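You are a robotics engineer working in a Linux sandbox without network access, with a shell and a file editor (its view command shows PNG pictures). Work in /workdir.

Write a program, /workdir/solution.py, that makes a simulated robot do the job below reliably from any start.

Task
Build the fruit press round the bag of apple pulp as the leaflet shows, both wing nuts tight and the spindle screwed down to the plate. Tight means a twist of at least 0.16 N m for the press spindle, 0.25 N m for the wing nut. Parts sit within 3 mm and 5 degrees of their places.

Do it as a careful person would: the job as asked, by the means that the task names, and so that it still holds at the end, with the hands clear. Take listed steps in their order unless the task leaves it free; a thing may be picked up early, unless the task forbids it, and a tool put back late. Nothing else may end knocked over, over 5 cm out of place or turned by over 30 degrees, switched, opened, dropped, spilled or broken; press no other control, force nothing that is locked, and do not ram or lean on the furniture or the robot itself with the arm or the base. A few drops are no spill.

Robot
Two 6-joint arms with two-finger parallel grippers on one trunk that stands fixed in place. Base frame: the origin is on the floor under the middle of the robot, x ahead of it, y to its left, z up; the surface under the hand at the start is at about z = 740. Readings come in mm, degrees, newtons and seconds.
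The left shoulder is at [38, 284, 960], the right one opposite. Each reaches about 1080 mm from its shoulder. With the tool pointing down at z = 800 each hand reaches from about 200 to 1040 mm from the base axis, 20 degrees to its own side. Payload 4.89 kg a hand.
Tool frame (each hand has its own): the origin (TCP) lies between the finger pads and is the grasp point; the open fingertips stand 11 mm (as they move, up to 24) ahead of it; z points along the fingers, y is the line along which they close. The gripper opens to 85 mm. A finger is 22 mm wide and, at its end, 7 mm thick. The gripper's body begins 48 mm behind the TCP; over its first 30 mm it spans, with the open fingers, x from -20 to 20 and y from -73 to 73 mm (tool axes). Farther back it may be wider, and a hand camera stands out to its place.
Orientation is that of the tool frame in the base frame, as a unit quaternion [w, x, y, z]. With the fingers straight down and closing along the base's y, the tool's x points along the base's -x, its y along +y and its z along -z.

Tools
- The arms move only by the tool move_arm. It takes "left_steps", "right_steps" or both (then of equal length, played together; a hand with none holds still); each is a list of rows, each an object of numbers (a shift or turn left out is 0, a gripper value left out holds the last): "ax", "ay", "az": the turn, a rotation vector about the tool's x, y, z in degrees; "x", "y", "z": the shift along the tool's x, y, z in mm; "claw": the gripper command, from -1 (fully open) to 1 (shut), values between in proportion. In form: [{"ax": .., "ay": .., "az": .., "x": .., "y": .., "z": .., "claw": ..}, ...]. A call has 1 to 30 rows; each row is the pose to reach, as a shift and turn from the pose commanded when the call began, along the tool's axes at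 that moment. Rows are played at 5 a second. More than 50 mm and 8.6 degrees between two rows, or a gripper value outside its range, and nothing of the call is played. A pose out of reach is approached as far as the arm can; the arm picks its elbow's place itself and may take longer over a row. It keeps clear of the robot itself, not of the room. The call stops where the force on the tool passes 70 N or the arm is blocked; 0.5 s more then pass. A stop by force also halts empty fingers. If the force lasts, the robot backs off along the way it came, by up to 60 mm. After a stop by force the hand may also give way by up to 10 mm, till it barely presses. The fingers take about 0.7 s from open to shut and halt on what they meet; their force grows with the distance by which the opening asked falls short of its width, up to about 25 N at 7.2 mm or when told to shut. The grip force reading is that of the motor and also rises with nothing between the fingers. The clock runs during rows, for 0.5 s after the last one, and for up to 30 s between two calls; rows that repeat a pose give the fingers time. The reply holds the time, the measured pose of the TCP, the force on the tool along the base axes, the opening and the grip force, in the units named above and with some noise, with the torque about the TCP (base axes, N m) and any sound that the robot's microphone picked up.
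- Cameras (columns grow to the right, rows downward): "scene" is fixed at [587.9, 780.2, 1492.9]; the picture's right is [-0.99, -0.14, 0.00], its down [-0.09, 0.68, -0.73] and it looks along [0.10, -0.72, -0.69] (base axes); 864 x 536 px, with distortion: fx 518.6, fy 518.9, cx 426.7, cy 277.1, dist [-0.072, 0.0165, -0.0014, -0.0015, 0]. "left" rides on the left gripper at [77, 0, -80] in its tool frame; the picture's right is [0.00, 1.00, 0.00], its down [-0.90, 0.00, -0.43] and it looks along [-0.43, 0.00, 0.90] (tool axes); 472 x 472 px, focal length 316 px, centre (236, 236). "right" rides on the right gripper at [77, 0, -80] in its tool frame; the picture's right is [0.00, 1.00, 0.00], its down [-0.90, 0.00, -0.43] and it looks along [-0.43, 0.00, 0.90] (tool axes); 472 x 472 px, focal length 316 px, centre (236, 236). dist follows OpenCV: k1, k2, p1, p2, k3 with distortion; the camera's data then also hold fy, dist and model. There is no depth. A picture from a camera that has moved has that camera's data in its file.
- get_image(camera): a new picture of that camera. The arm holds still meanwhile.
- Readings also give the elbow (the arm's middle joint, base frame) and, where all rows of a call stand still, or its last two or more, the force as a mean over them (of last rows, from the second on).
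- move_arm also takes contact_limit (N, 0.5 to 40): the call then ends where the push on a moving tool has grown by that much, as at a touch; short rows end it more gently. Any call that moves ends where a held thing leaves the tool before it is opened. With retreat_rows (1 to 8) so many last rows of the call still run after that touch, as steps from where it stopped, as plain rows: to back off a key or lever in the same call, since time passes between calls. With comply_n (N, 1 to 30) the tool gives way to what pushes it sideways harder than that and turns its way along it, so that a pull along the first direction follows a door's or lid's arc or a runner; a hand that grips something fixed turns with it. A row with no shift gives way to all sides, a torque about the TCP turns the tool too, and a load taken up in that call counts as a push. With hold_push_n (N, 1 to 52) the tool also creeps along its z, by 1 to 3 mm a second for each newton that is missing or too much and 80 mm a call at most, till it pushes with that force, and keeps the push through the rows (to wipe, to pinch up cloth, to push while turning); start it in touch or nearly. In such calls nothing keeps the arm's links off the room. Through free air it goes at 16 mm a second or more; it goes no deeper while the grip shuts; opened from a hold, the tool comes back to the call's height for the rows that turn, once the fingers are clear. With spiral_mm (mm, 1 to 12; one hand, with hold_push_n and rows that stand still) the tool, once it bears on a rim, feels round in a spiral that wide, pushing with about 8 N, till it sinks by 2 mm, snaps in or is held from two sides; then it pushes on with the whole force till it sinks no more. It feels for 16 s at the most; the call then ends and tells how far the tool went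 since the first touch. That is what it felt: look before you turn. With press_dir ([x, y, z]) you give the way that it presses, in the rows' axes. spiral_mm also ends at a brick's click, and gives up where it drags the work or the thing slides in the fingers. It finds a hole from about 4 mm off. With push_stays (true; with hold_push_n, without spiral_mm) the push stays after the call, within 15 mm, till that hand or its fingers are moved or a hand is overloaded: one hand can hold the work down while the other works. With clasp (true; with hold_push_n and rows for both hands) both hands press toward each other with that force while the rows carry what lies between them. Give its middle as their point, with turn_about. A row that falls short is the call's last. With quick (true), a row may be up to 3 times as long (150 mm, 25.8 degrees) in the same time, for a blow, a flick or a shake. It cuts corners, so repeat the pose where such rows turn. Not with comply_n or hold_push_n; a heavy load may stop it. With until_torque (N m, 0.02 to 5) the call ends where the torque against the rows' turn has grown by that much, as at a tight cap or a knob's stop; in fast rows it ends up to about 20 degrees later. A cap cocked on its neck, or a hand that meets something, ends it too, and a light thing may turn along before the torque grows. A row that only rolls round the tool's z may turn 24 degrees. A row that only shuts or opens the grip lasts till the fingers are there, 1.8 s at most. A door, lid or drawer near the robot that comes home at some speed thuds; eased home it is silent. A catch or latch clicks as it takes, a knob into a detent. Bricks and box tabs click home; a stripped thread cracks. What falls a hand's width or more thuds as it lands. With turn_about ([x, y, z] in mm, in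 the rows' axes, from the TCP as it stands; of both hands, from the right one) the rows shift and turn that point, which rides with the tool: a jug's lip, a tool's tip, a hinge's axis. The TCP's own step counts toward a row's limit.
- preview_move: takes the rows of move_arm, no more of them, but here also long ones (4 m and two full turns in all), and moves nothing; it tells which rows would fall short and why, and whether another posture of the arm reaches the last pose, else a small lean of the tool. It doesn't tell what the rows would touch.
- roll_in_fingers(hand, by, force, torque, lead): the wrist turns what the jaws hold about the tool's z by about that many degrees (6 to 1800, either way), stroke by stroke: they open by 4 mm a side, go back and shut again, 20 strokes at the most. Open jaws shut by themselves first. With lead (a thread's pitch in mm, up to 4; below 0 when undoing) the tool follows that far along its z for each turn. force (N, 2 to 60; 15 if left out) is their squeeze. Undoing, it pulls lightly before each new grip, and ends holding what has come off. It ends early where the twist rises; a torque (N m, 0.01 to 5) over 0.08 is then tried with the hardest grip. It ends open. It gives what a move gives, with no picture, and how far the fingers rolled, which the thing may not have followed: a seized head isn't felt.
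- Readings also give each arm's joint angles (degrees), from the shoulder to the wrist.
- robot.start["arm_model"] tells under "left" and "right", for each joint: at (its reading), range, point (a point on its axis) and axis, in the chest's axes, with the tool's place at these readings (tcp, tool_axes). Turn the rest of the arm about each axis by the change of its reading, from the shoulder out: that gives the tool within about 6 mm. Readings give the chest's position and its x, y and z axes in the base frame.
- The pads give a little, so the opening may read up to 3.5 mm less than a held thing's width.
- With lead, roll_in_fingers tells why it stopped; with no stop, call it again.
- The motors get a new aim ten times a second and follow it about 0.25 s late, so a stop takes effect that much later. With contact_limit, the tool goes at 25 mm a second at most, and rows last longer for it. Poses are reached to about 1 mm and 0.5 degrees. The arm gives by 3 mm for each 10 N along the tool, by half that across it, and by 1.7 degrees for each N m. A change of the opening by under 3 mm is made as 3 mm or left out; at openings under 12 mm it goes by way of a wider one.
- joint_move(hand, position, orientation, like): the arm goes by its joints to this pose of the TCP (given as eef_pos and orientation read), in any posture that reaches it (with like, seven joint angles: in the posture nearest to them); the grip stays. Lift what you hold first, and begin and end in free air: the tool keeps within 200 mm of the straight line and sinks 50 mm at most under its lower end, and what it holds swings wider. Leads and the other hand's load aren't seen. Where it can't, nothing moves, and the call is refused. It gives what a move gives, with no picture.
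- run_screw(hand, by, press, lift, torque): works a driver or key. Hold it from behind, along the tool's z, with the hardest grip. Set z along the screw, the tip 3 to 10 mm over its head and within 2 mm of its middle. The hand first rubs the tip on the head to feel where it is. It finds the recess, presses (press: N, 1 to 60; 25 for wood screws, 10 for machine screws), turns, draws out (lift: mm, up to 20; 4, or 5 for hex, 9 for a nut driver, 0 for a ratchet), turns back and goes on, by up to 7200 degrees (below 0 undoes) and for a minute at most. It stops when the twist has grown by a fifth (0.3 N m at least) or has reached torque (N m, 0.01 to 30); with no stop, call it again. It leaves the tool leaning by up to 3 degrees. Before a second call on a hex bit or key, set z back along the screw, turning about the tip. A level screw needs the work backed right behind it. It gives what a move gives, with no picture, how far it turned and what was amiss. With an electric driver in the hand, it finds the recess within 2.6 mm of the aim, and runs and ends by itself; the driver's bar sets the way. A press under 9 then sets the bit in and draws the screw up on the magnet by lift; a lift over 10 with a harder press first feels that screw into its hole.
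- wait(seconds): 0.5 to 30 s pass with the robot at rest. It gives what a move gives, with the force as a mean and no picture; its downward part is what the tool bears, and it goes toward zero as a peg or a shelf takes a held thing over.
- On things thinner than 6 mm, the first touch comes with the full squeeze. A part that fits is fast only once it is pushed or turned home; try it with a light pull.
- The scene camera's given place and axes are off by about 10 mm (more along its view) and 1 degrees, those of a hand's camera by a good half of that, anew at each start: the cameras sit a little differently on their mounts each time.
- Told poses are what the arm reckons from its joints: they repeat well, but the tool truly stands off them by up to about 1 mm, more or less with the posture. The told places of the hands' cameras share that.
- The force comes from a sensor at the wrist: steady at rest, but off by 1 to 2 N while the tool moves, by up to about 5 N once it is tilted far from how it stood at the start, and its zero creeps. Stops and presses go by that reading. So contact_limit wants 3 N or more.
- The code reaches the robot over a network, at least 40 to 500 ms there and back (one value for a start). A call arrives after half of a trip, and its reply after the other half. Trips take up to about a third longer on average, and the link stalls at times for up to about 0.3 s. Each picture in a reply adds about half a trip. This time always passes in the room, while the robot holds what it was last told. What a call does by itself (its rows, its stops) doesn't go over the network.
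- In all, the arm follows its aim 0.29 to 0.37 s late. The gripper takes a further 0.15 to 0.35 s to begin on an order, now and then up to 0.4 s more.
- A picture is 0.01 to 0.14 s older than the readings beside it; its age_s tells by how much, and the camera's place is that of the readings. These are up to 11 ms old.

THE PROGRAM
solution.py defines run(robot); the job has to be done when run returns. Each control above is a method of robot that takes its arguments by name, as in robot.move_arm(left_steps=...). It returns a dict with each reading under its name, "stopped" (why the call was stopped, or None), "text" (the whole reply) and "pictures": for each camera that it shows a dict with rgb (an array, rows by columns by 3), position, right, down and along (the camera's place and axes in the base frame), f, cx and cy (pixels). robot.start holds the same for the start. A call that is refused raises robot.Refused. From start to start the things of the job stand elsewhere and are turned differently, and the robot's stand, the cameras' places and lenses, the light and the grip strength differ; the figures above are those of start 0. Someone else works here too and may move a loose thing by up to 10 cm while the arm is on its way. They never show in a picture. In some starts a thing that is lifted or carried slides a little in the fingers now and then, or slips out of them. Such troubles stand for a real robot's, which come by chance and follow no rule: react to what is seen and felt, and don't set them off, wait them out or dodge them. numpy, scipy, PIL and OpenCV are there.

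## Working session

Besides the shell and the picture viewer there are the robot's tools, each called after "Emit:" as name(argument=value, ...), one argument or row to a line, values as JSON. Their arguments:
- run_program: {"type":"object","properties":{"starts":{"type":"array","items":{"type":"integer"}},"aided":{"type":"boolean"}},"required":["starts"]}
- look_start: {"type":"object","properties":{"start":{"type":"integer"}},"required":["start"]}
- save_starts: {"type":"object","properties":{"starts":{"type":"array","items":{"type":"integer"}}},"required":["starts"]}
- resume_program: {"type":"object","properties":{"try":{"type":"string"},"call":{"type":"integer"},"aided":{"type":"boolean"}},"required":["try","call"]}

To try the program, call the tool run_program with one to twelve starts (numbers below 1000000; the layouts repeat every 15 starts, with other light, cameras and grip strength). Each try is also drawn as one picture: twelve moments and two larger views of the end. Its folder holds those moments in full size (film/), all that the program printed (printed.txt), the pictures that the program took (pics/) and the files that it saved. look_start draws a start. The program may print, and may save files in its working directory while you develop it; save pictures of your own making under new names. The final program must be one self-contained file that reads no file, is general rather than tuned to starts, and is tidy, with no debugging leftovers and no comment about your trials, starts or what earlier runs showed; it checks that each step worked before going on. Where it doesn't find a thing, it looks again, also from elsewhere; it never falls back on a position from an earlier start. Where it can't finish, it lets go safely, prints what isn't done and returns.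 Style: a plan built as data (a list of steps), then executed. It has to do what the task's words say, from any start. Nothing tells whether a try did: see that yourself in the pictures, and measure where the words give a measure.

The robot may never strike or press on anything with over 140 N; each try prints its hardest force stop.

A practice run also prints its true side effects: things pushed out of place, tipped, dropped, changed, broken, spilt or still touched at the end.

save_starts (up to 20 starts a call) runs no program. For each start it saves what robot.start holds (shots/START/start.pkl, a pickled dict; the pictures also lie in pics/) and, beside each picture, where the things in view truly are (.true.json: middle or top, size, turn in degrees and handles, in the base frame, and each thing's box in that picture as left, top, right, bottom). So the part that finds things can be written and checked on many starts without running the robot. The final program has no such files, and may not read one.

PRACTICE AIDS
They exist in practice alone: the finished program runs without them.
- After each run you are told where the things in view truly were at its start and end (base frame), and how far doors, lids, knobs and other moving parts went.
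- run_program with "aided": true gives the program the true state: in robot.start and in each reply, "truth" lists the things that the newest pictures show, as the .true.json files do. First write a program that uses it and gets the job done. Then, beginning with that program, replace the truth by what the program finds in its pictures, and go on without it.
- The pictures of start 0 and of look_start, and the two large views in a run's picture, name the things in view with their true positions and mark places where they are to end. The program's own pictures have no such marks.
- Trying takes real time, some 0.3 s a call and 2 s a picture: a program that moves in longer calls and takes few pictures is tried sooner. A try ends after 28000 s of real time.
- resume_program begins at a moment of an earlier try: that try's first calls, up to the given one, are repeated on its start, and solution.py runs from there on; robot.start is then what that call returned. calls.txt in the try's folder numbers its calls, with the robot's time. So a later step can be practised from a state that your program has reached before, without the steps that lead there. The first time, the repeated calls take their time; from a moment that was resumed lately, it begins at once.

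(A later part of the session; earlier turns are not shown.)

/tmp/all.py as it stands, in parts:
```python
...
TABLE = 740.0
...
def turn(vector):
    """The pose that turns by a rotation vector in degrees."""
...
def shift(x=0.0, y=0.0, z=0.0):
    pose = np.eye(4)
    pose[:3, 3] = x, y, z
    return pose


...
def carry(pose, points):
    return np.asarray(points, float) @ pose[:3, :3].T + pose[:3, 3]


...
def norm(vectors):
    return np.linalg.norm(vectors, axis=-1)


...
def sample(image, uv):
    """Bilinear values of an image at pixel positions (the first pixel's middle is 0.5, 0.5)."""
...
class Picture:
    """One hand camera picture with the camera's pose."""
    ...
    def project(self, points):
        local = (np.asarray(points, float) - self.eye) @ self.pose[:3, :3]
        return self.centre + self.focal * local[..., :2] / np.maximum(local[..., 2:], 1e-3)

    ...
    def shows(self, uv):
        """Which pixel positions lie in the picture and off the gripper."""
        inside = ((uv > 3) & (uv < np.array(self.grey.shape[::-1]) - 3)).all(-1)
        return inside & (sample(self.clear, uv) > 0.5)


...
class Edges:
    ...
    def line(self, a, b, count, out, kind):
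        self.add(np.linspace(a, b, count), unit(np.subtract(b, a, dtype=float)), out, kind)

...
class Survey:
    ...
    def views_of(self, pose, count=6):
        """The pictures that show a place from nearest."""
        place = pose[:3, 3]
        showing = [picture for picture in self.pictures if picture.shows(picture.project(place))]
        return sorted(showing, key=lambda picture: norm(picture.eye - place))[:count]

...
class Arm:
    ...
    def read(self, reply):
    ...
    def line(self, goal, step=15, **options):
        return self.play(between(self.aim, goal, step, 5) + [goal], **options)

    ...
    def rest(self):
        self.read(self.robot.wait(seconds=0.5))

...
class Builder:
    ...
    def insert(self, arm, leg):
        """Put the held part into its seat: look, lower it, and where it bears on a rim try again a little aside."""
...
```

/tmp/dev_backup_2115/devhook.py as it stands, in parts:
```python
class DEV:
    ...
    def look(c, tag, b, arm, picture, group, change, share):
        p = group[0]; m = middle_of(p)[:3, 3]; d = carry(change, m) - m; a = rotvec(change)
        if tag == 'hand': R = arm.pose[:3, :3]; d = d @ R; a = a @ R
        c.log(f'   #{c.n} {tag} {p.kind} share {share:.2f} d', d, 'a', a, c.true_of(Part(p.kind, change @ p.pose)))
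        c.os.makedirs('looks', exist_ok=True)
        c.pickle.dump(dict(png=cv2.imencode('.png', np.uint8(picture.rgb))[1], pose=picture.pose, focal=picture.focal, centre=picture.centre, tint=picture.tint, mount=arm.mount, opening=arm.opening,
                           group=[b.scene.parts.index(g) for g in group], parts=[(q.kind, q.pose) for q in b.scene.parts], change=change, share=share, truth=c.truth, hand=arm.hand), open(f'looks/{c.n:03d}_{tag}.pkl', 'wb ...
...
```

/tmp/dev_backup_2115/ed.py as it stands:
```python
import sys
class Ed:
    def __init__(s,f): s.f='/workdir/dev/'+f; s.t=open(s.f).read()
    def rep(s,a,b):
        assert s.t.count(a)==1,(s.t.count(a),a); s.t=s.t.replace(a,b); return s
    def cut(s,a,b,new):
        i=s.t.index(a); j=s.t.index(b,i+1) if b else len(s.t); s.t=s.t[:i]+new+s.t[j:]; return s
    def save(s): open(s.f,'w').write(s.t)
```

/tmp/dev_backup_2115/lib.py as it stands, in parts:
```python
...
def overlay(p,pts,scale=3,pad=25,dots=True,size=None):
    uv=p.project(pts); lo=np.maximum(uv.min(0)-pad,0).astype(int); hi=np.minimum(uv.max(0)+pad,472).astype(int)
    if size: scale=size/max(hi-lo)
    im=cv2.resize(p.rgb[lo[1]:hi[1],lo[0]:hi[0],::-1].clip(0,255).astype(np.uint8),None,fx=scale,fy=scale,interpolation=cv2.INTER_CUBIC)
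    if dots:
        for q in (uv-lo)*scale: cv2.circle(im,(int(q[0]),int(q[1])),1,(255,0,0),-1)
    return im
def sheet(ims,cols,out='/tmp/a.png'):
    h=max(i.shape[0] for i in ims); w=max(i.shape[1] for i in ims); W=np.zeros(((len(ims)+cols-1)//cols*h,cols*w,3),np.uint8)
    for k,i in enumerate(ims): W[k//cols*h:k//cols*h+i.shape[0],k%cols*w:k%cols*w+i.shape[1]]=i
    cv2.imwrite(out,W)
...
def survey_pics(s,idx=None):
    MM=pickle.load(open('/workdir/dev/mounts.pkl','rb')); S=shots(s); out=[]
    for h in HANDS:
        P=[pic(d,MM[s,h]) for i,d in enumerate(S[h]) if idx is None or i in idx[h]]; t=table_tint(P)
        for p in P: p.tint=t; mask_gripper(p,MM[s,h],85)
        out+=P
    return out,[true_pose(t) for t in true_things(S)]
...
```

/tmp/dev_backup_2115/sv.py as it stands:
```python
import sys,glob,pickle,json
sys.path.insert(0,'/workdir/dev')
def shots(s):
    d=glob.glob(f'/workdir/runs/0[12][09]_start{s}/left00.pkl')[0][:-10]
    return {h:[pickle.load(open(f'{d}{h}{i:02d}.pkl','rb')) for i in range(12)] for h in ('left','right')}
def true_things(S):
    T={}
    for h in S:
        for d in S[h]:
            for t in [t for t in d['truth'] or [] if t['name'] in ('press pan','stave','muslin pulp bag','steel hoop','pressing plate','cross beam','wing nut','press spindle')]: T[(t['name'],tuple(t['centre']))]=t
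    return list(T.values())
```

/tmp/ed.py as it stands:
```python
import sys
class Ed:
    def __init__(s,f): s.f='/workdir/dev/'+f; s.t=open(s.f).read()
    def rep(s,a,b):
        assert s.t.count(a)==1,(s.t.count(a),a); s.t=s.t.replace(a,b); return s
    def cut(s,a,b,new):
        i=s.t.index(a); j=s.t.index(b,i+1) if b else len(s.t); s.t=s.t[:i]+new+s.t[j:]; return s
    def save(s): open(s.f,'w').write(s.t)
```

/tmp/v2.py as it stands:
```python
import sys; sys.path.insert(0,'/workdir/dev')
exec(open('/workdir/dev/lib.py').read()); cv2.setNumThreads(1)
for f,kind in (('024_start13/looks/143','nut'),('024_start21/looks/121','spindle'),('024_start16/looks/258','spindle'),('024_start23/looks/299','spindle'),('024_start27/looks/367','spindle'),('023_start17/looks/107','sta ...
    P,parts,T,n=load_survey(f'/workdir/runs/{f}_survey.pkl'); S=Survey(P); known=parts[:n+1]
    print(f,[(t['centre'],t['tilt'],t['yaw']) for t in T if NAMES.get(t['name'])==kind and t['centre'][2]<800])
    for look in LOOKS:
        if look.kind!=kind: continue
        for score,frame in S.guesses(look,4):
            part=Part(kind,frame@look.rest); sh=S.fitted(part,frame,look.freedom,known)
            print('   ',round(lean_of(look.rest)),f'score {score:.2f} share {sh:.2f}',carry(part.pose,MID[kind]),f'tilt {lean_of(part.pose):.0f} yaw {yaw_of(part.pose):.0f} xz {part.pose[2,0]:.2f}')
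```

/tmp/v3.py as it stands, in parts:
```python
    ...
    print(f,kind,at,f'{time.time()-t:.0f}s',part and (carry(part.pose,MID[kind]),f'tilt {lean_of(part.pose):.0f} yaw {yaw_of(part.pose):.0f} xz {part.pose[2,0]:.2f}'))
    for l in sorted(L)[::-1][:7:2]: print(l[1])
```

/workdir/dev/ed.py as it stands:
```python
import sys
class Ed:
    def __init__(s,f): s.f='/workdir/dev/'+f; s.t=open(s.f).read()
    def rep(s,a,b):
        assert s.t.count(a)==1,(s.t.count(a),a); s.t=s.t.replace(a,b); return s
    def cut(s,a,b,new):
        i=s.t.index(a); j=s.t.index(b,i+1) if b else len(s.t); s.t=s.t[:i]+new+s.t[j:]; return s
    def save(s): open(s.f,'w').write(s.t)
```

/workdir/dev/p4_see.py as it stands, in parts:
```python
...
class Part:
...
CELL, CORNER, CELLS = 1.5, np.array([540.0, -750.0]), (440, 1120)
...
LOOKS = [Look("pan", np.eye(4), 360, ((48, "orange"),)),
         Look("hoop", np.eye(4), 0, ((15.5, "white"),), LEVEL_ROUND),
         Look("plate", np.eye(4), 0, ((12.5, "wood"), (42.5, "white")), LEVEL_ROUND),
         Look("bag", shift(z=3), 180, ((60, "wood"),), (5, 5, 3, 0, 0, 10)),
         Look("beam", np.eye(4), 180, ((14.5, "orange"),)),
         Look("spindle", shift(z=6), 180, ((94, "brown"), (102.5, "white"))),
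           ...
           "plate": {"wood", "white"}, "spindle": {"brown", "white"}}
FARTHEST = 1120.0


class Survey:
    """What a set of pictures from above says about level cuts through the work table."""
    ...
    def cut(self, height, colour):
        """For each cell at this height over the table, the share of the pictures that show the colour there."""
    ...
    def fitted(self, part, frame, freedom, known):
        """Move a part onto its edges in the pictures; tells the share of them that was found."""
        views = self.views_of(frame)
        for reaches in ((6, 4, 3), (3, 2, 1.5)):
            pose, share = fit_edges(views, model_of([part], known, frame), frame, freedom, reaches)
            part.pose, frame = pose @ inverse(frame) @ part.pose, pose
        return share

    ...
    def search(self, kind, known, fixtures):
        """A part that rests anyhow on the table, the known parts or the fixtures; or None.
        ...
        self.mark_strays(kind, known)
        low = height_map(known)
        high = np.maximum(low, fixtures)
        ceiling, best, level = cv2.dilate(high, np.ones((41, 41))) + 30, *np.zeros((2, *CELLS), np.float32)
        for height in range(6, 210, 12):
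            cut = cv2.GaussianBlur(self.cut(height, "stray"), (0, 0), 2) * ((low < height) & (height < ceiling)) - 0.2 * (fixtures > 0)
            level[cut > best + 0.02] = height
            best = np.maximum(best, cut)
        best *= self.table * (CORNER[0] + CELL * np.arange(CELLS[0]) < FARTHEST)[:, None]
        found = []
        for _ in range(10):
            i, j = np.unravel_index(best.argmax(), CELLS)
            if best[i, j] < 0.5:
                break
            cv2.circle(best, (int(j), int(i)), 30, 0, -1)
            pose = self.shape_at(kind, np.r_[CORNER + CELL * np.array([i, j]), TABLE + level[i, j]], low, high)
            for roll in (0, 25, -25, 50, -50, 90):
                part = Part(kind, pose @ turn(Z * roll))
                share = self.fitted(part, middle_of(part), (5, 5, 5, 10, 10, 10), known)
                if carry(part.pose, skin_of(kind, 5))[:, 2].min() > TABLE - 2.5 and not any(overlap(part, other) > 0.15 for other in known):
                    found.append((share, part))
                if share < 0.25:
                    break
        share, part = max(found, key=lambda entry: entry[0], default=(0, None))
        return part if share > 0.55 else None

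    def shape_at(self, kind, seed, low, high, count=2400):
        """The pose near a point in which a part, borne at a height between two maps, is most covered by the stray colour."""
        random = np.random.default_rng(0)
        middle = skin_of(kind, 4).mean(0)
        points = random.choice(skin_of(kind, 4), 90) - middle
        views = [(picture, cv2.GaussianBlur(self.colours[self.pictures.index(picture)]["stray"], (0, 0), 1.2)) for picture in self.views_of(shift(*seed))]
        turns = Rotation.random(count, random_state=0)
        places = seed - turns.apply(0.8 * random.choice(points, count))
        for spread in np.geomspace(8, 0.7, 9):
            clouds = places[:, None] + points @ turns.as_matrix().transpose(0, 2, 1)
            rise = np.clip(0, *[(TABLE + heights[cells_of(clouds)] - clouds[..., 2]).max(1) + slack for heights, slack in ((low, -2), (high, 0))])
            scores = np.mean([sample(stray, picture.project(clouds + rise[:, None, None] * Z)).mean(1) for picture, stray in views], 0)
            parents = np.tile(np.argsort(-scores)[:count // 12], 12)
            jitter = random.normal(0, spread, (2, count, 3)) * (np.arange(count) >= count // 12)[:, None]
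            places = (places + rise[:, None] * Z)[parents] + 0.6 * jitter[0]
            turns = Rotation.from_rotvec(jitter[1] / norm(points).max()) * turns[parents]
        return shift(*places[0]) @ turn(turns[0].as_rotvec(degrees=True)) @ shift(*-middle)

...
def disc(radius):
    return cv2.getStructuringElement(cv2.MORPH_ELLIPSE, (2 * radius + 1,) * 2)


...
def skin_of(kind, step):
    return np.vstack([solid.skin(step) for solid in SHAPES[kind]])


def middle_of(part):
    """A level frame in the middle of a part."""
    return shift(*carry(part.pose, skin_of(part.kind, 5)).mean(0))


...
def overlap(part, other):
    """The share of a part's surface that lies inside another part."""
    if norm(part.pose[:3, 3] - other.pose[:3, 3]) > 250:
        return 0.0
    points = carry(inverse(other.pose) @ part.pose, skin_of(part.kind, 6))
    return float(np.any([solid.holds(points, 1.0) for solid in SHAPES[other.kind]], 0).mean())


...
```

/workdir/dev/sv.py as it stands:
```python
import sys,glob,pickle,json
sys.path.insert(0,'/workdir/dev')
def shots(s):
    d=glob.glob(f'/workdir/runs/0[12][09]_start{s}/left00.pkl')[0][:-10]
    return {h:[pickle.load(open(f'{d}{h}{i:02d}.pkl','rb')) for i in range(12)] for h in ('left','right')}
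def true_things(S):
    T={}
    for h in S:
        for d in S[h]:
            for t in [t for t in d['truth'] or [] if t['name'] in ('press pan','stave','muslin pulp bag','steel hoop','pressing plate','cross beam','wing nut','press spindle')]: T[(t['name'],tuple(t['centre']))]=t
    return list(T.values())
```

View /tmp/a.png

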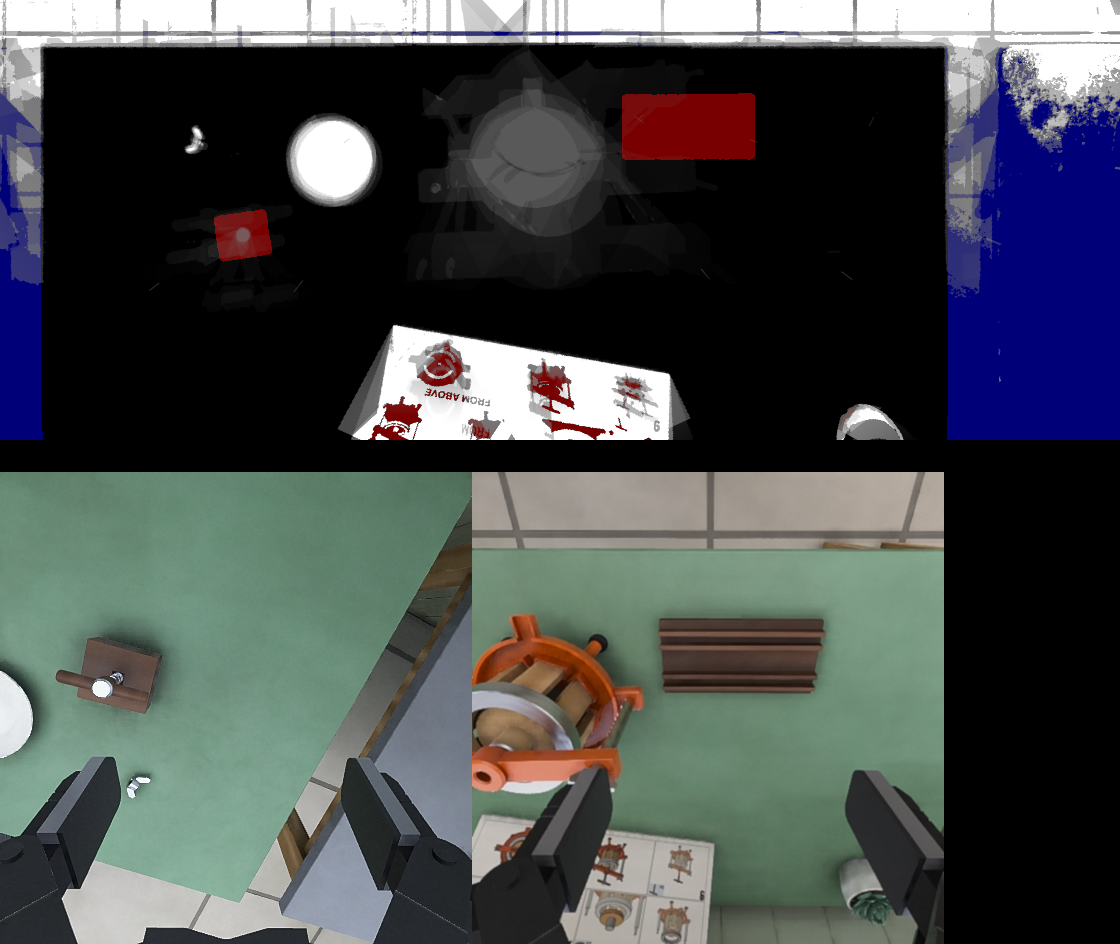

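```bash
cd /workdir/dev; cat > /tmp/e4.py <<'E'
from ed import Ed
e=Ed('p4_see.py')
e.rep('''        best *= self.table * (CORNER[0] + CELL * np.arange(CELLS[0]) < FARTHEST)[:, None]
''','''        best *= cv2.erode(self.table, disc(3)) * (cv2.dilate(fixtures, np.ones((61, 61))) < 45)
''').rep('FARTHEST = 1120.0\n','').save()
E
python /tmp/e4.py; OMP_NUM_THREADS=1 python /tmp/v3.py
```

```text
024_start13/looks/143 nut (751, -457) 14s None
     [ 754.17 -459.18  750.  ] share 0.48 [ 753.65 -458.09  752.07] tilt 135 xz -0.15
     [ 754.17 -459.18  750.  ] share 0.46 [ 755.33 -458.66  748.27] tilt 158 xz -0.27
     [ 754.17 -459.18  750.  ] share 0.43 [ 753.93 -457.04  746.5 ] tilt 156 xz -0.09
     [ 754.17 -459.18  750.  ] share 0.36 [ 755.58 -458.87  751.91] tilt 144 xz 0.53
024_start21/looks/121 spindle (858, -465) 13s None
     [ 857.78 -462.94  752.52] share 0.69 [ 857.56 -465.56  746.36] tilt 84 xz -0.10
     [ 857.78 -462.94  752.52] share 0.51 [ 856.18 -465.76  748.03] tilt 89 xz -0.62
     [ 857.78 -462.94  752.52] share 0.42 [ 855.66 -466.71  750.19] tilt 92 xz 0.92
     [1174.42  514.06  779.08] share 0.28 [1175.92  512.19  781.39] tilt 66 xz 0.39
024_start27/looks/367 spindle (939, -180) 12s None
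     [ 903.66 -189.    803.46] share 0.34 [ 903.18 -180.77  805.21] tilt 149 xz -0.32
     [ 896.06 -201.41  775.92] share 0.22 [ 895.42 -207.04  771.22] tilt 107 xz 0.12
     [ 903.66 -189.    803.46] share 0.20 [ 911.58 -190.81  802.33] tilt 158 xz 0.00
     [ 913.16 -162.52  766.43] share 0.12 [ 919.14 -172.77  754.5 ] tilt 50 xz -0.67
023_start17/looks/107 stave (795, 325) 10s (array([796.2 , 325.93, 754.73]), 'tilt 90 yaw -27 xz -1.00')
     [796.23 327.32 761.43] share 0.95 [796.2  325.93 754.73] tilt 90 xz -1.00
     [796.23 327.32 761.43] share 0.74 [796.22 329.29 755.03] tilt 90 xz -0.97
     [796.23 327.32 761.43] share 0.51 [796.07 331.23 755.9 ] tilt 91 xz -0.53
     [796.23 327.32 761.43] share 0.50 [795.73 325.82 754.74] tilt 90 xz -0.80
023_start17/looks/107 stave (883, 457) 9s (array([884.51, 457.33, 745.29]), 'tilt 90 yaw -116 xz -0.01')
     [884.44 456.4  749.86] share 0.83 [884.51 457.33 745.29] tilt 90 xz 0.01
     [884.44 456.4  749.86] share 0.83 [884.51 457.33 745.29] tilt 90 xz -0.01
     [883.49 457.12 754.09] share 0.83 [884.51 457.33 745.28] tilt 90 xz 0.01
     [883.49 457.12 754.09] share 0.61 [884.68 457.69 749.21] tilt 90 xz -0.37
024_start19/looks/229 nut (850, 76) 12s None
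     [1151.29  596.33  765.65] share 0.35 [1148.35  594.51  764.03] tilt 86 xz 0.73
     [1151.29  596.33  765.65] share 0.33 [1150.83  599.65  761.72] tilt 88 xz 0.99
     [1151.29  596.33  765.65] share 0.29 [1151.35  599.11  761.38] tilt 79 xz 0.25
     [1151.29  596.33  765.65] share 0.26 [1149.72  597.31  761.95] tilt 92 xz 0.41
```

```bash
cd /workdir/dev
cat > /tmp/e5.py <<'E'
from ed import Ed
e=Ed('p4_see.py')
e.cut('''            pose = self.shape_at(kind, np.r_''','''        share, part = max(found''','''            seed = np.r_[CORNER + CELL * np.array([i, j]), TABLE + level[i, j]]
            anyhow = self.shape_at(kind, seed, low, high)
            level_poses = [self.shape_at(kind, seed, low, high, look.rest) for look in LOOKS if look.kind == kind]
            for pose in level_poses + [anyhow @ turn(Z * roll) for roll in (0, 30, -30, 90)]:
                part = Part(kind, pose)
                share = self.fitted(part, middle_of(part), (5, 5, 5, 10, 10, 10), known)
                if carry(part.pose, skin_of(kind, 5))[:, 2].min() > TABLE - 2.5 and not any(overlap(part, other) > 0.15 for other in known):
                    found.append((share, part))
            if any(share > 0.7 for share, _ in found):
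                break
''')
e.rep('''    def shape_at(self, kind, seed, low, high, count=2400):
        """The pose near a point in which a part, borne at a height between two maps, is most covered by the stray colour."""
        random = np.random.default_rng(0)''','''    def shape_at(self, kind, seed, low, high, rest=None):
        """The pose near a point in which a part, borne at a height between two maps, is most covered by the stray colour.

        It is bred from random poses: from all, or from those that differ from `rest` by a level turn.
        """
        random, count, axes = np.random.default_rng(0), 2400 if rest is None else 480, np.ones(3) if rest is None else Z''')
e.rep('''        turns = Rotation.random(count, random_state=0)
''','''        turns = Rotation.random(count, random_state=0)
        if rest is not None:
            turns = Rotation.from_rotvec(np.outer(random.uniform(0, 2 * np.pi, count), Z)) * Rotation.from_matrix(rest[:3, :3])
''')
e.rep("Rotation.from_rotvec(jitter[1] / norm(points).max())","Rotation.from_rotvec(jitter[1] * axes / norm(points).max())")
e.save()
E
python /tmp/e5.py; OMP_NUM_THREADS=1 python /tmp/v3.py | grep -v '^     '
```

```text
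024_start13/looks/143 nut (751, -457) 14s (array([ 751.94, -456.03,  748.91]), 'tilt 99 yaw -20 xz 0.01')
024_start21/looks/121 spindle (858, -465) 23s None
024_start27/looks/367 spindle (939, -180) 24s None
023_start17/looks/107 stave (795, 325) 6s (array([796.2 , 325.93, 754.73]), 'tilt 90 yaw 153 xz 1.00')
023_start17/looks/107 stave (883, 457) 6s (array([884.51, 457.33, 745.28]), 'tilt 90 yaw 64 xz 0.01')
024_start19/looks/229 nut (850, 76) 20s None
```

```bash
cd /workdir/dev; sed -e "s/^for f,kind,at in .*/for f,kind,at in (('024_start21\/looks\/121','spindle',(858,-465)),('024_start27\/looks\/367','spindle',(939,-180))):/" -e "s/for l in sorted(L)\[::-1\]\[:7:2\]/for l in L[:14]/" /tmp/v3.py > /tmp/v5.py; cat >> /tmp/v5.py <<'E'
    V=S.views_of(shift(*at,748),3); ims=globals().get('ims',[])
    for p in V:
        q=Picture(np.dstack([S.colours[P.index(p)]['stray']*255]*3),p.pose,p.focal,p.centre); c=np.r_[at,748]+70*np.array([[1,1,0],[-1,-1,0],[1,-1,0],[-1,1,0]])
        ims+=[overlay(p,c,pad=0,dots=False,size=190),overlay(q,c,pad=0,dots=False,size=190)]
sheet(ims,6)
E
OMP_NUM_THREADS=1 python /tmp/v5.py
```

```text
024_start21/looks/121 spindle (858, -465) 25s None
     [ 766.23 -255.08  783.93] share 0.07 [ 760.39 -257.82  783.46] tilt 12 xz 0.00
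     [ 783.31 -255.55  759.92] share 0.06 [ 781.27 -253.87  756.38] tilt 75 xz 0.23
     [ 767.83 -260.58  775.58] share 0.06 [ 780.46 -246.66  776.  ] tilt 128 xz 0.50
     [ 767.83 -260.58  775.58] share 0.08 [ 781.28 -256.7   782.57] tilt 145 xz -0.15
     [ 767.83 -260.58  775.58] share 0.07 [ 782.   -253.22  781.13] tilt 135 xz 0.55
     [ 767.83 -260.58  775.58] share 0.11 [ 786.35 -255.73  776.44] tilt 149 xz -0.41
     [ 784.61 -243.95  783.93] share 0.09 [ 767.84 -242.71  779.94] tilt 24 xz 0.04
     [ 779.54 -256.02  756.04] share 0.06 [ 770.63 -251.11  766.21] tilt 88 xz 0.29
     [ 770.86 -268.85  761.72] share 0.05 [ 768.4  -270.67  778.77] tilt 98 xz -0.54
     [ 770.86 -268.85  761.72] share 0.06 [ 772.22 -274.22  771.6 ] tilt 94 xz -0.77
     [ 770.86 -268.85  761.72] share 0.09 [ 762.83 -264.56  772.19] tilt 92 xz 0.31
     [ 770.86 -268.85  761.72] share 0.08 [ 767.22 -269.68  758.96] tilt 92 xz -0.85
     [ 867.61 -427.5   783.93] share 0.15 [ 867.63 -428.55  782.93] tilt 3 xz 0.03
     [ 855.28 -464.18  748.32] share 0.69 [ 857.53 -465.59  746.5 ] tilt 84 xz 0.10
024_start27/looks/367 spindle (939, -180) 24s None
     [821.1  -79.3  783.93] share 0.06 [821.52 -82.47 787.17] tilt 7 xz 0.07
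     [831.01 -80.76 755.07] share 0.07 [838.98 -78.41 756.34] tilt 86 xz -0.01
     [830.76 -81.06 789.29] share 0.00 [830.76 -81.06 789.29] tilt 159 xz -0.11
     [830.76 -81.06 789.29] share 0.00 [830.76 -81.06 789.29] tilt 159 xz -0.26
     [830.76 -81.06 789.29] share 0.00 [830.76 -81.06 789.29] tilt 159 xz 0.08
     [830.76 -81.06 789.29] share 0.00 [830.76 -81.06 789.29] tilt 159 xz -0.34
     [ 880.2  -203.16  790.49] share 0.15 [ 880.37 -204.91  788.37] tilt 4 xz 0.06
     [ 918.47 -192.59  755.77] share 0.20 [ 919.07 -197.02  747.66] tilt 77 xz -0.21
     [ 903.66 -189.    803.46] share 0.34 [ 903.18 -180.77  805.21] tilt 149 xz -0.32
     [ 903.66 -189.    803.46] share 0.21 [ 907.21 -193.02  800.68] tilt 152 xz 0.06
     [ 903.66 -189.    803.46] share 0.21 [ 913.16 -181.69  801.61] tilt 160 xz -0.33
     [ 903.66 -189.    803.46] share 0.16 [ 905.4  -191.93  802.96] tilt 149 xz 0.52
     [817.66 -86.85 783.96] share 0.06 [819.65 -82.67 787.03] tilt 8 xz -0.04
     [839.6  -87.08 754.98] share 0.07 [838.73 -78.63 756.59] tilt 85 xz -0.01
```

View /tmp/a.png

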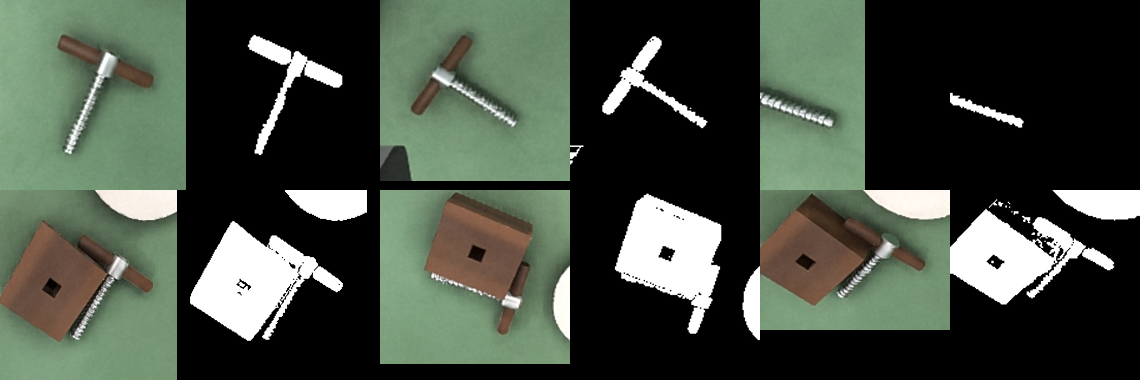

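```bash
cd /workdir/dev; sed -i 's/min() > TABLE - 2.5 and/min() > TABLE - 5 and/' p4_see.py; cat > /tmp/v6.py <<'E'
import sys; sys.path.insert(0,'/workdir/dev')
exec(open('/workdir/dev/lib.py').read()); cv2.setNumThreads(1)
P,TT=survey_pics(0); pan=[T for k,T in TT if k=='pan'][0]
V=sorted([p for p in P if p.shows(p.project(carry(pan,[0,0,50])))],key=lambda p:norm(p.eye-pan[:3,3]))[:6]
ims=[]
for p,z in ((V[0],50),(V[1],50),(V[2],3)):
    s=np.arange(-140,140,0.7); g=np.stack(np.meshgrid(s,-s),-1); pts=carry(pan,np.dstack([g,np.full(g.shape[:2],z)]))
    im=np.uint8(sample(p.rgb,p.project(pts)))[...,::-1].copy()
    for k in range(-120,121,40):
        q=int((k+140)/0.7); cv2.line(im,(q,0),(q,8),(255,255,255)); cv2.line(im,(0,q),(8,q),(255,255,255))
    ims.append(im)
for p in V[3:6]: ims.append(overlay(p,carry(pan,skin_of('pan',8)),dots=False,size=400))
sheet(ims,3)
E
OMP_NUM_THREADS=1 python /tmp/v6.py
```

```text
(no output)
```

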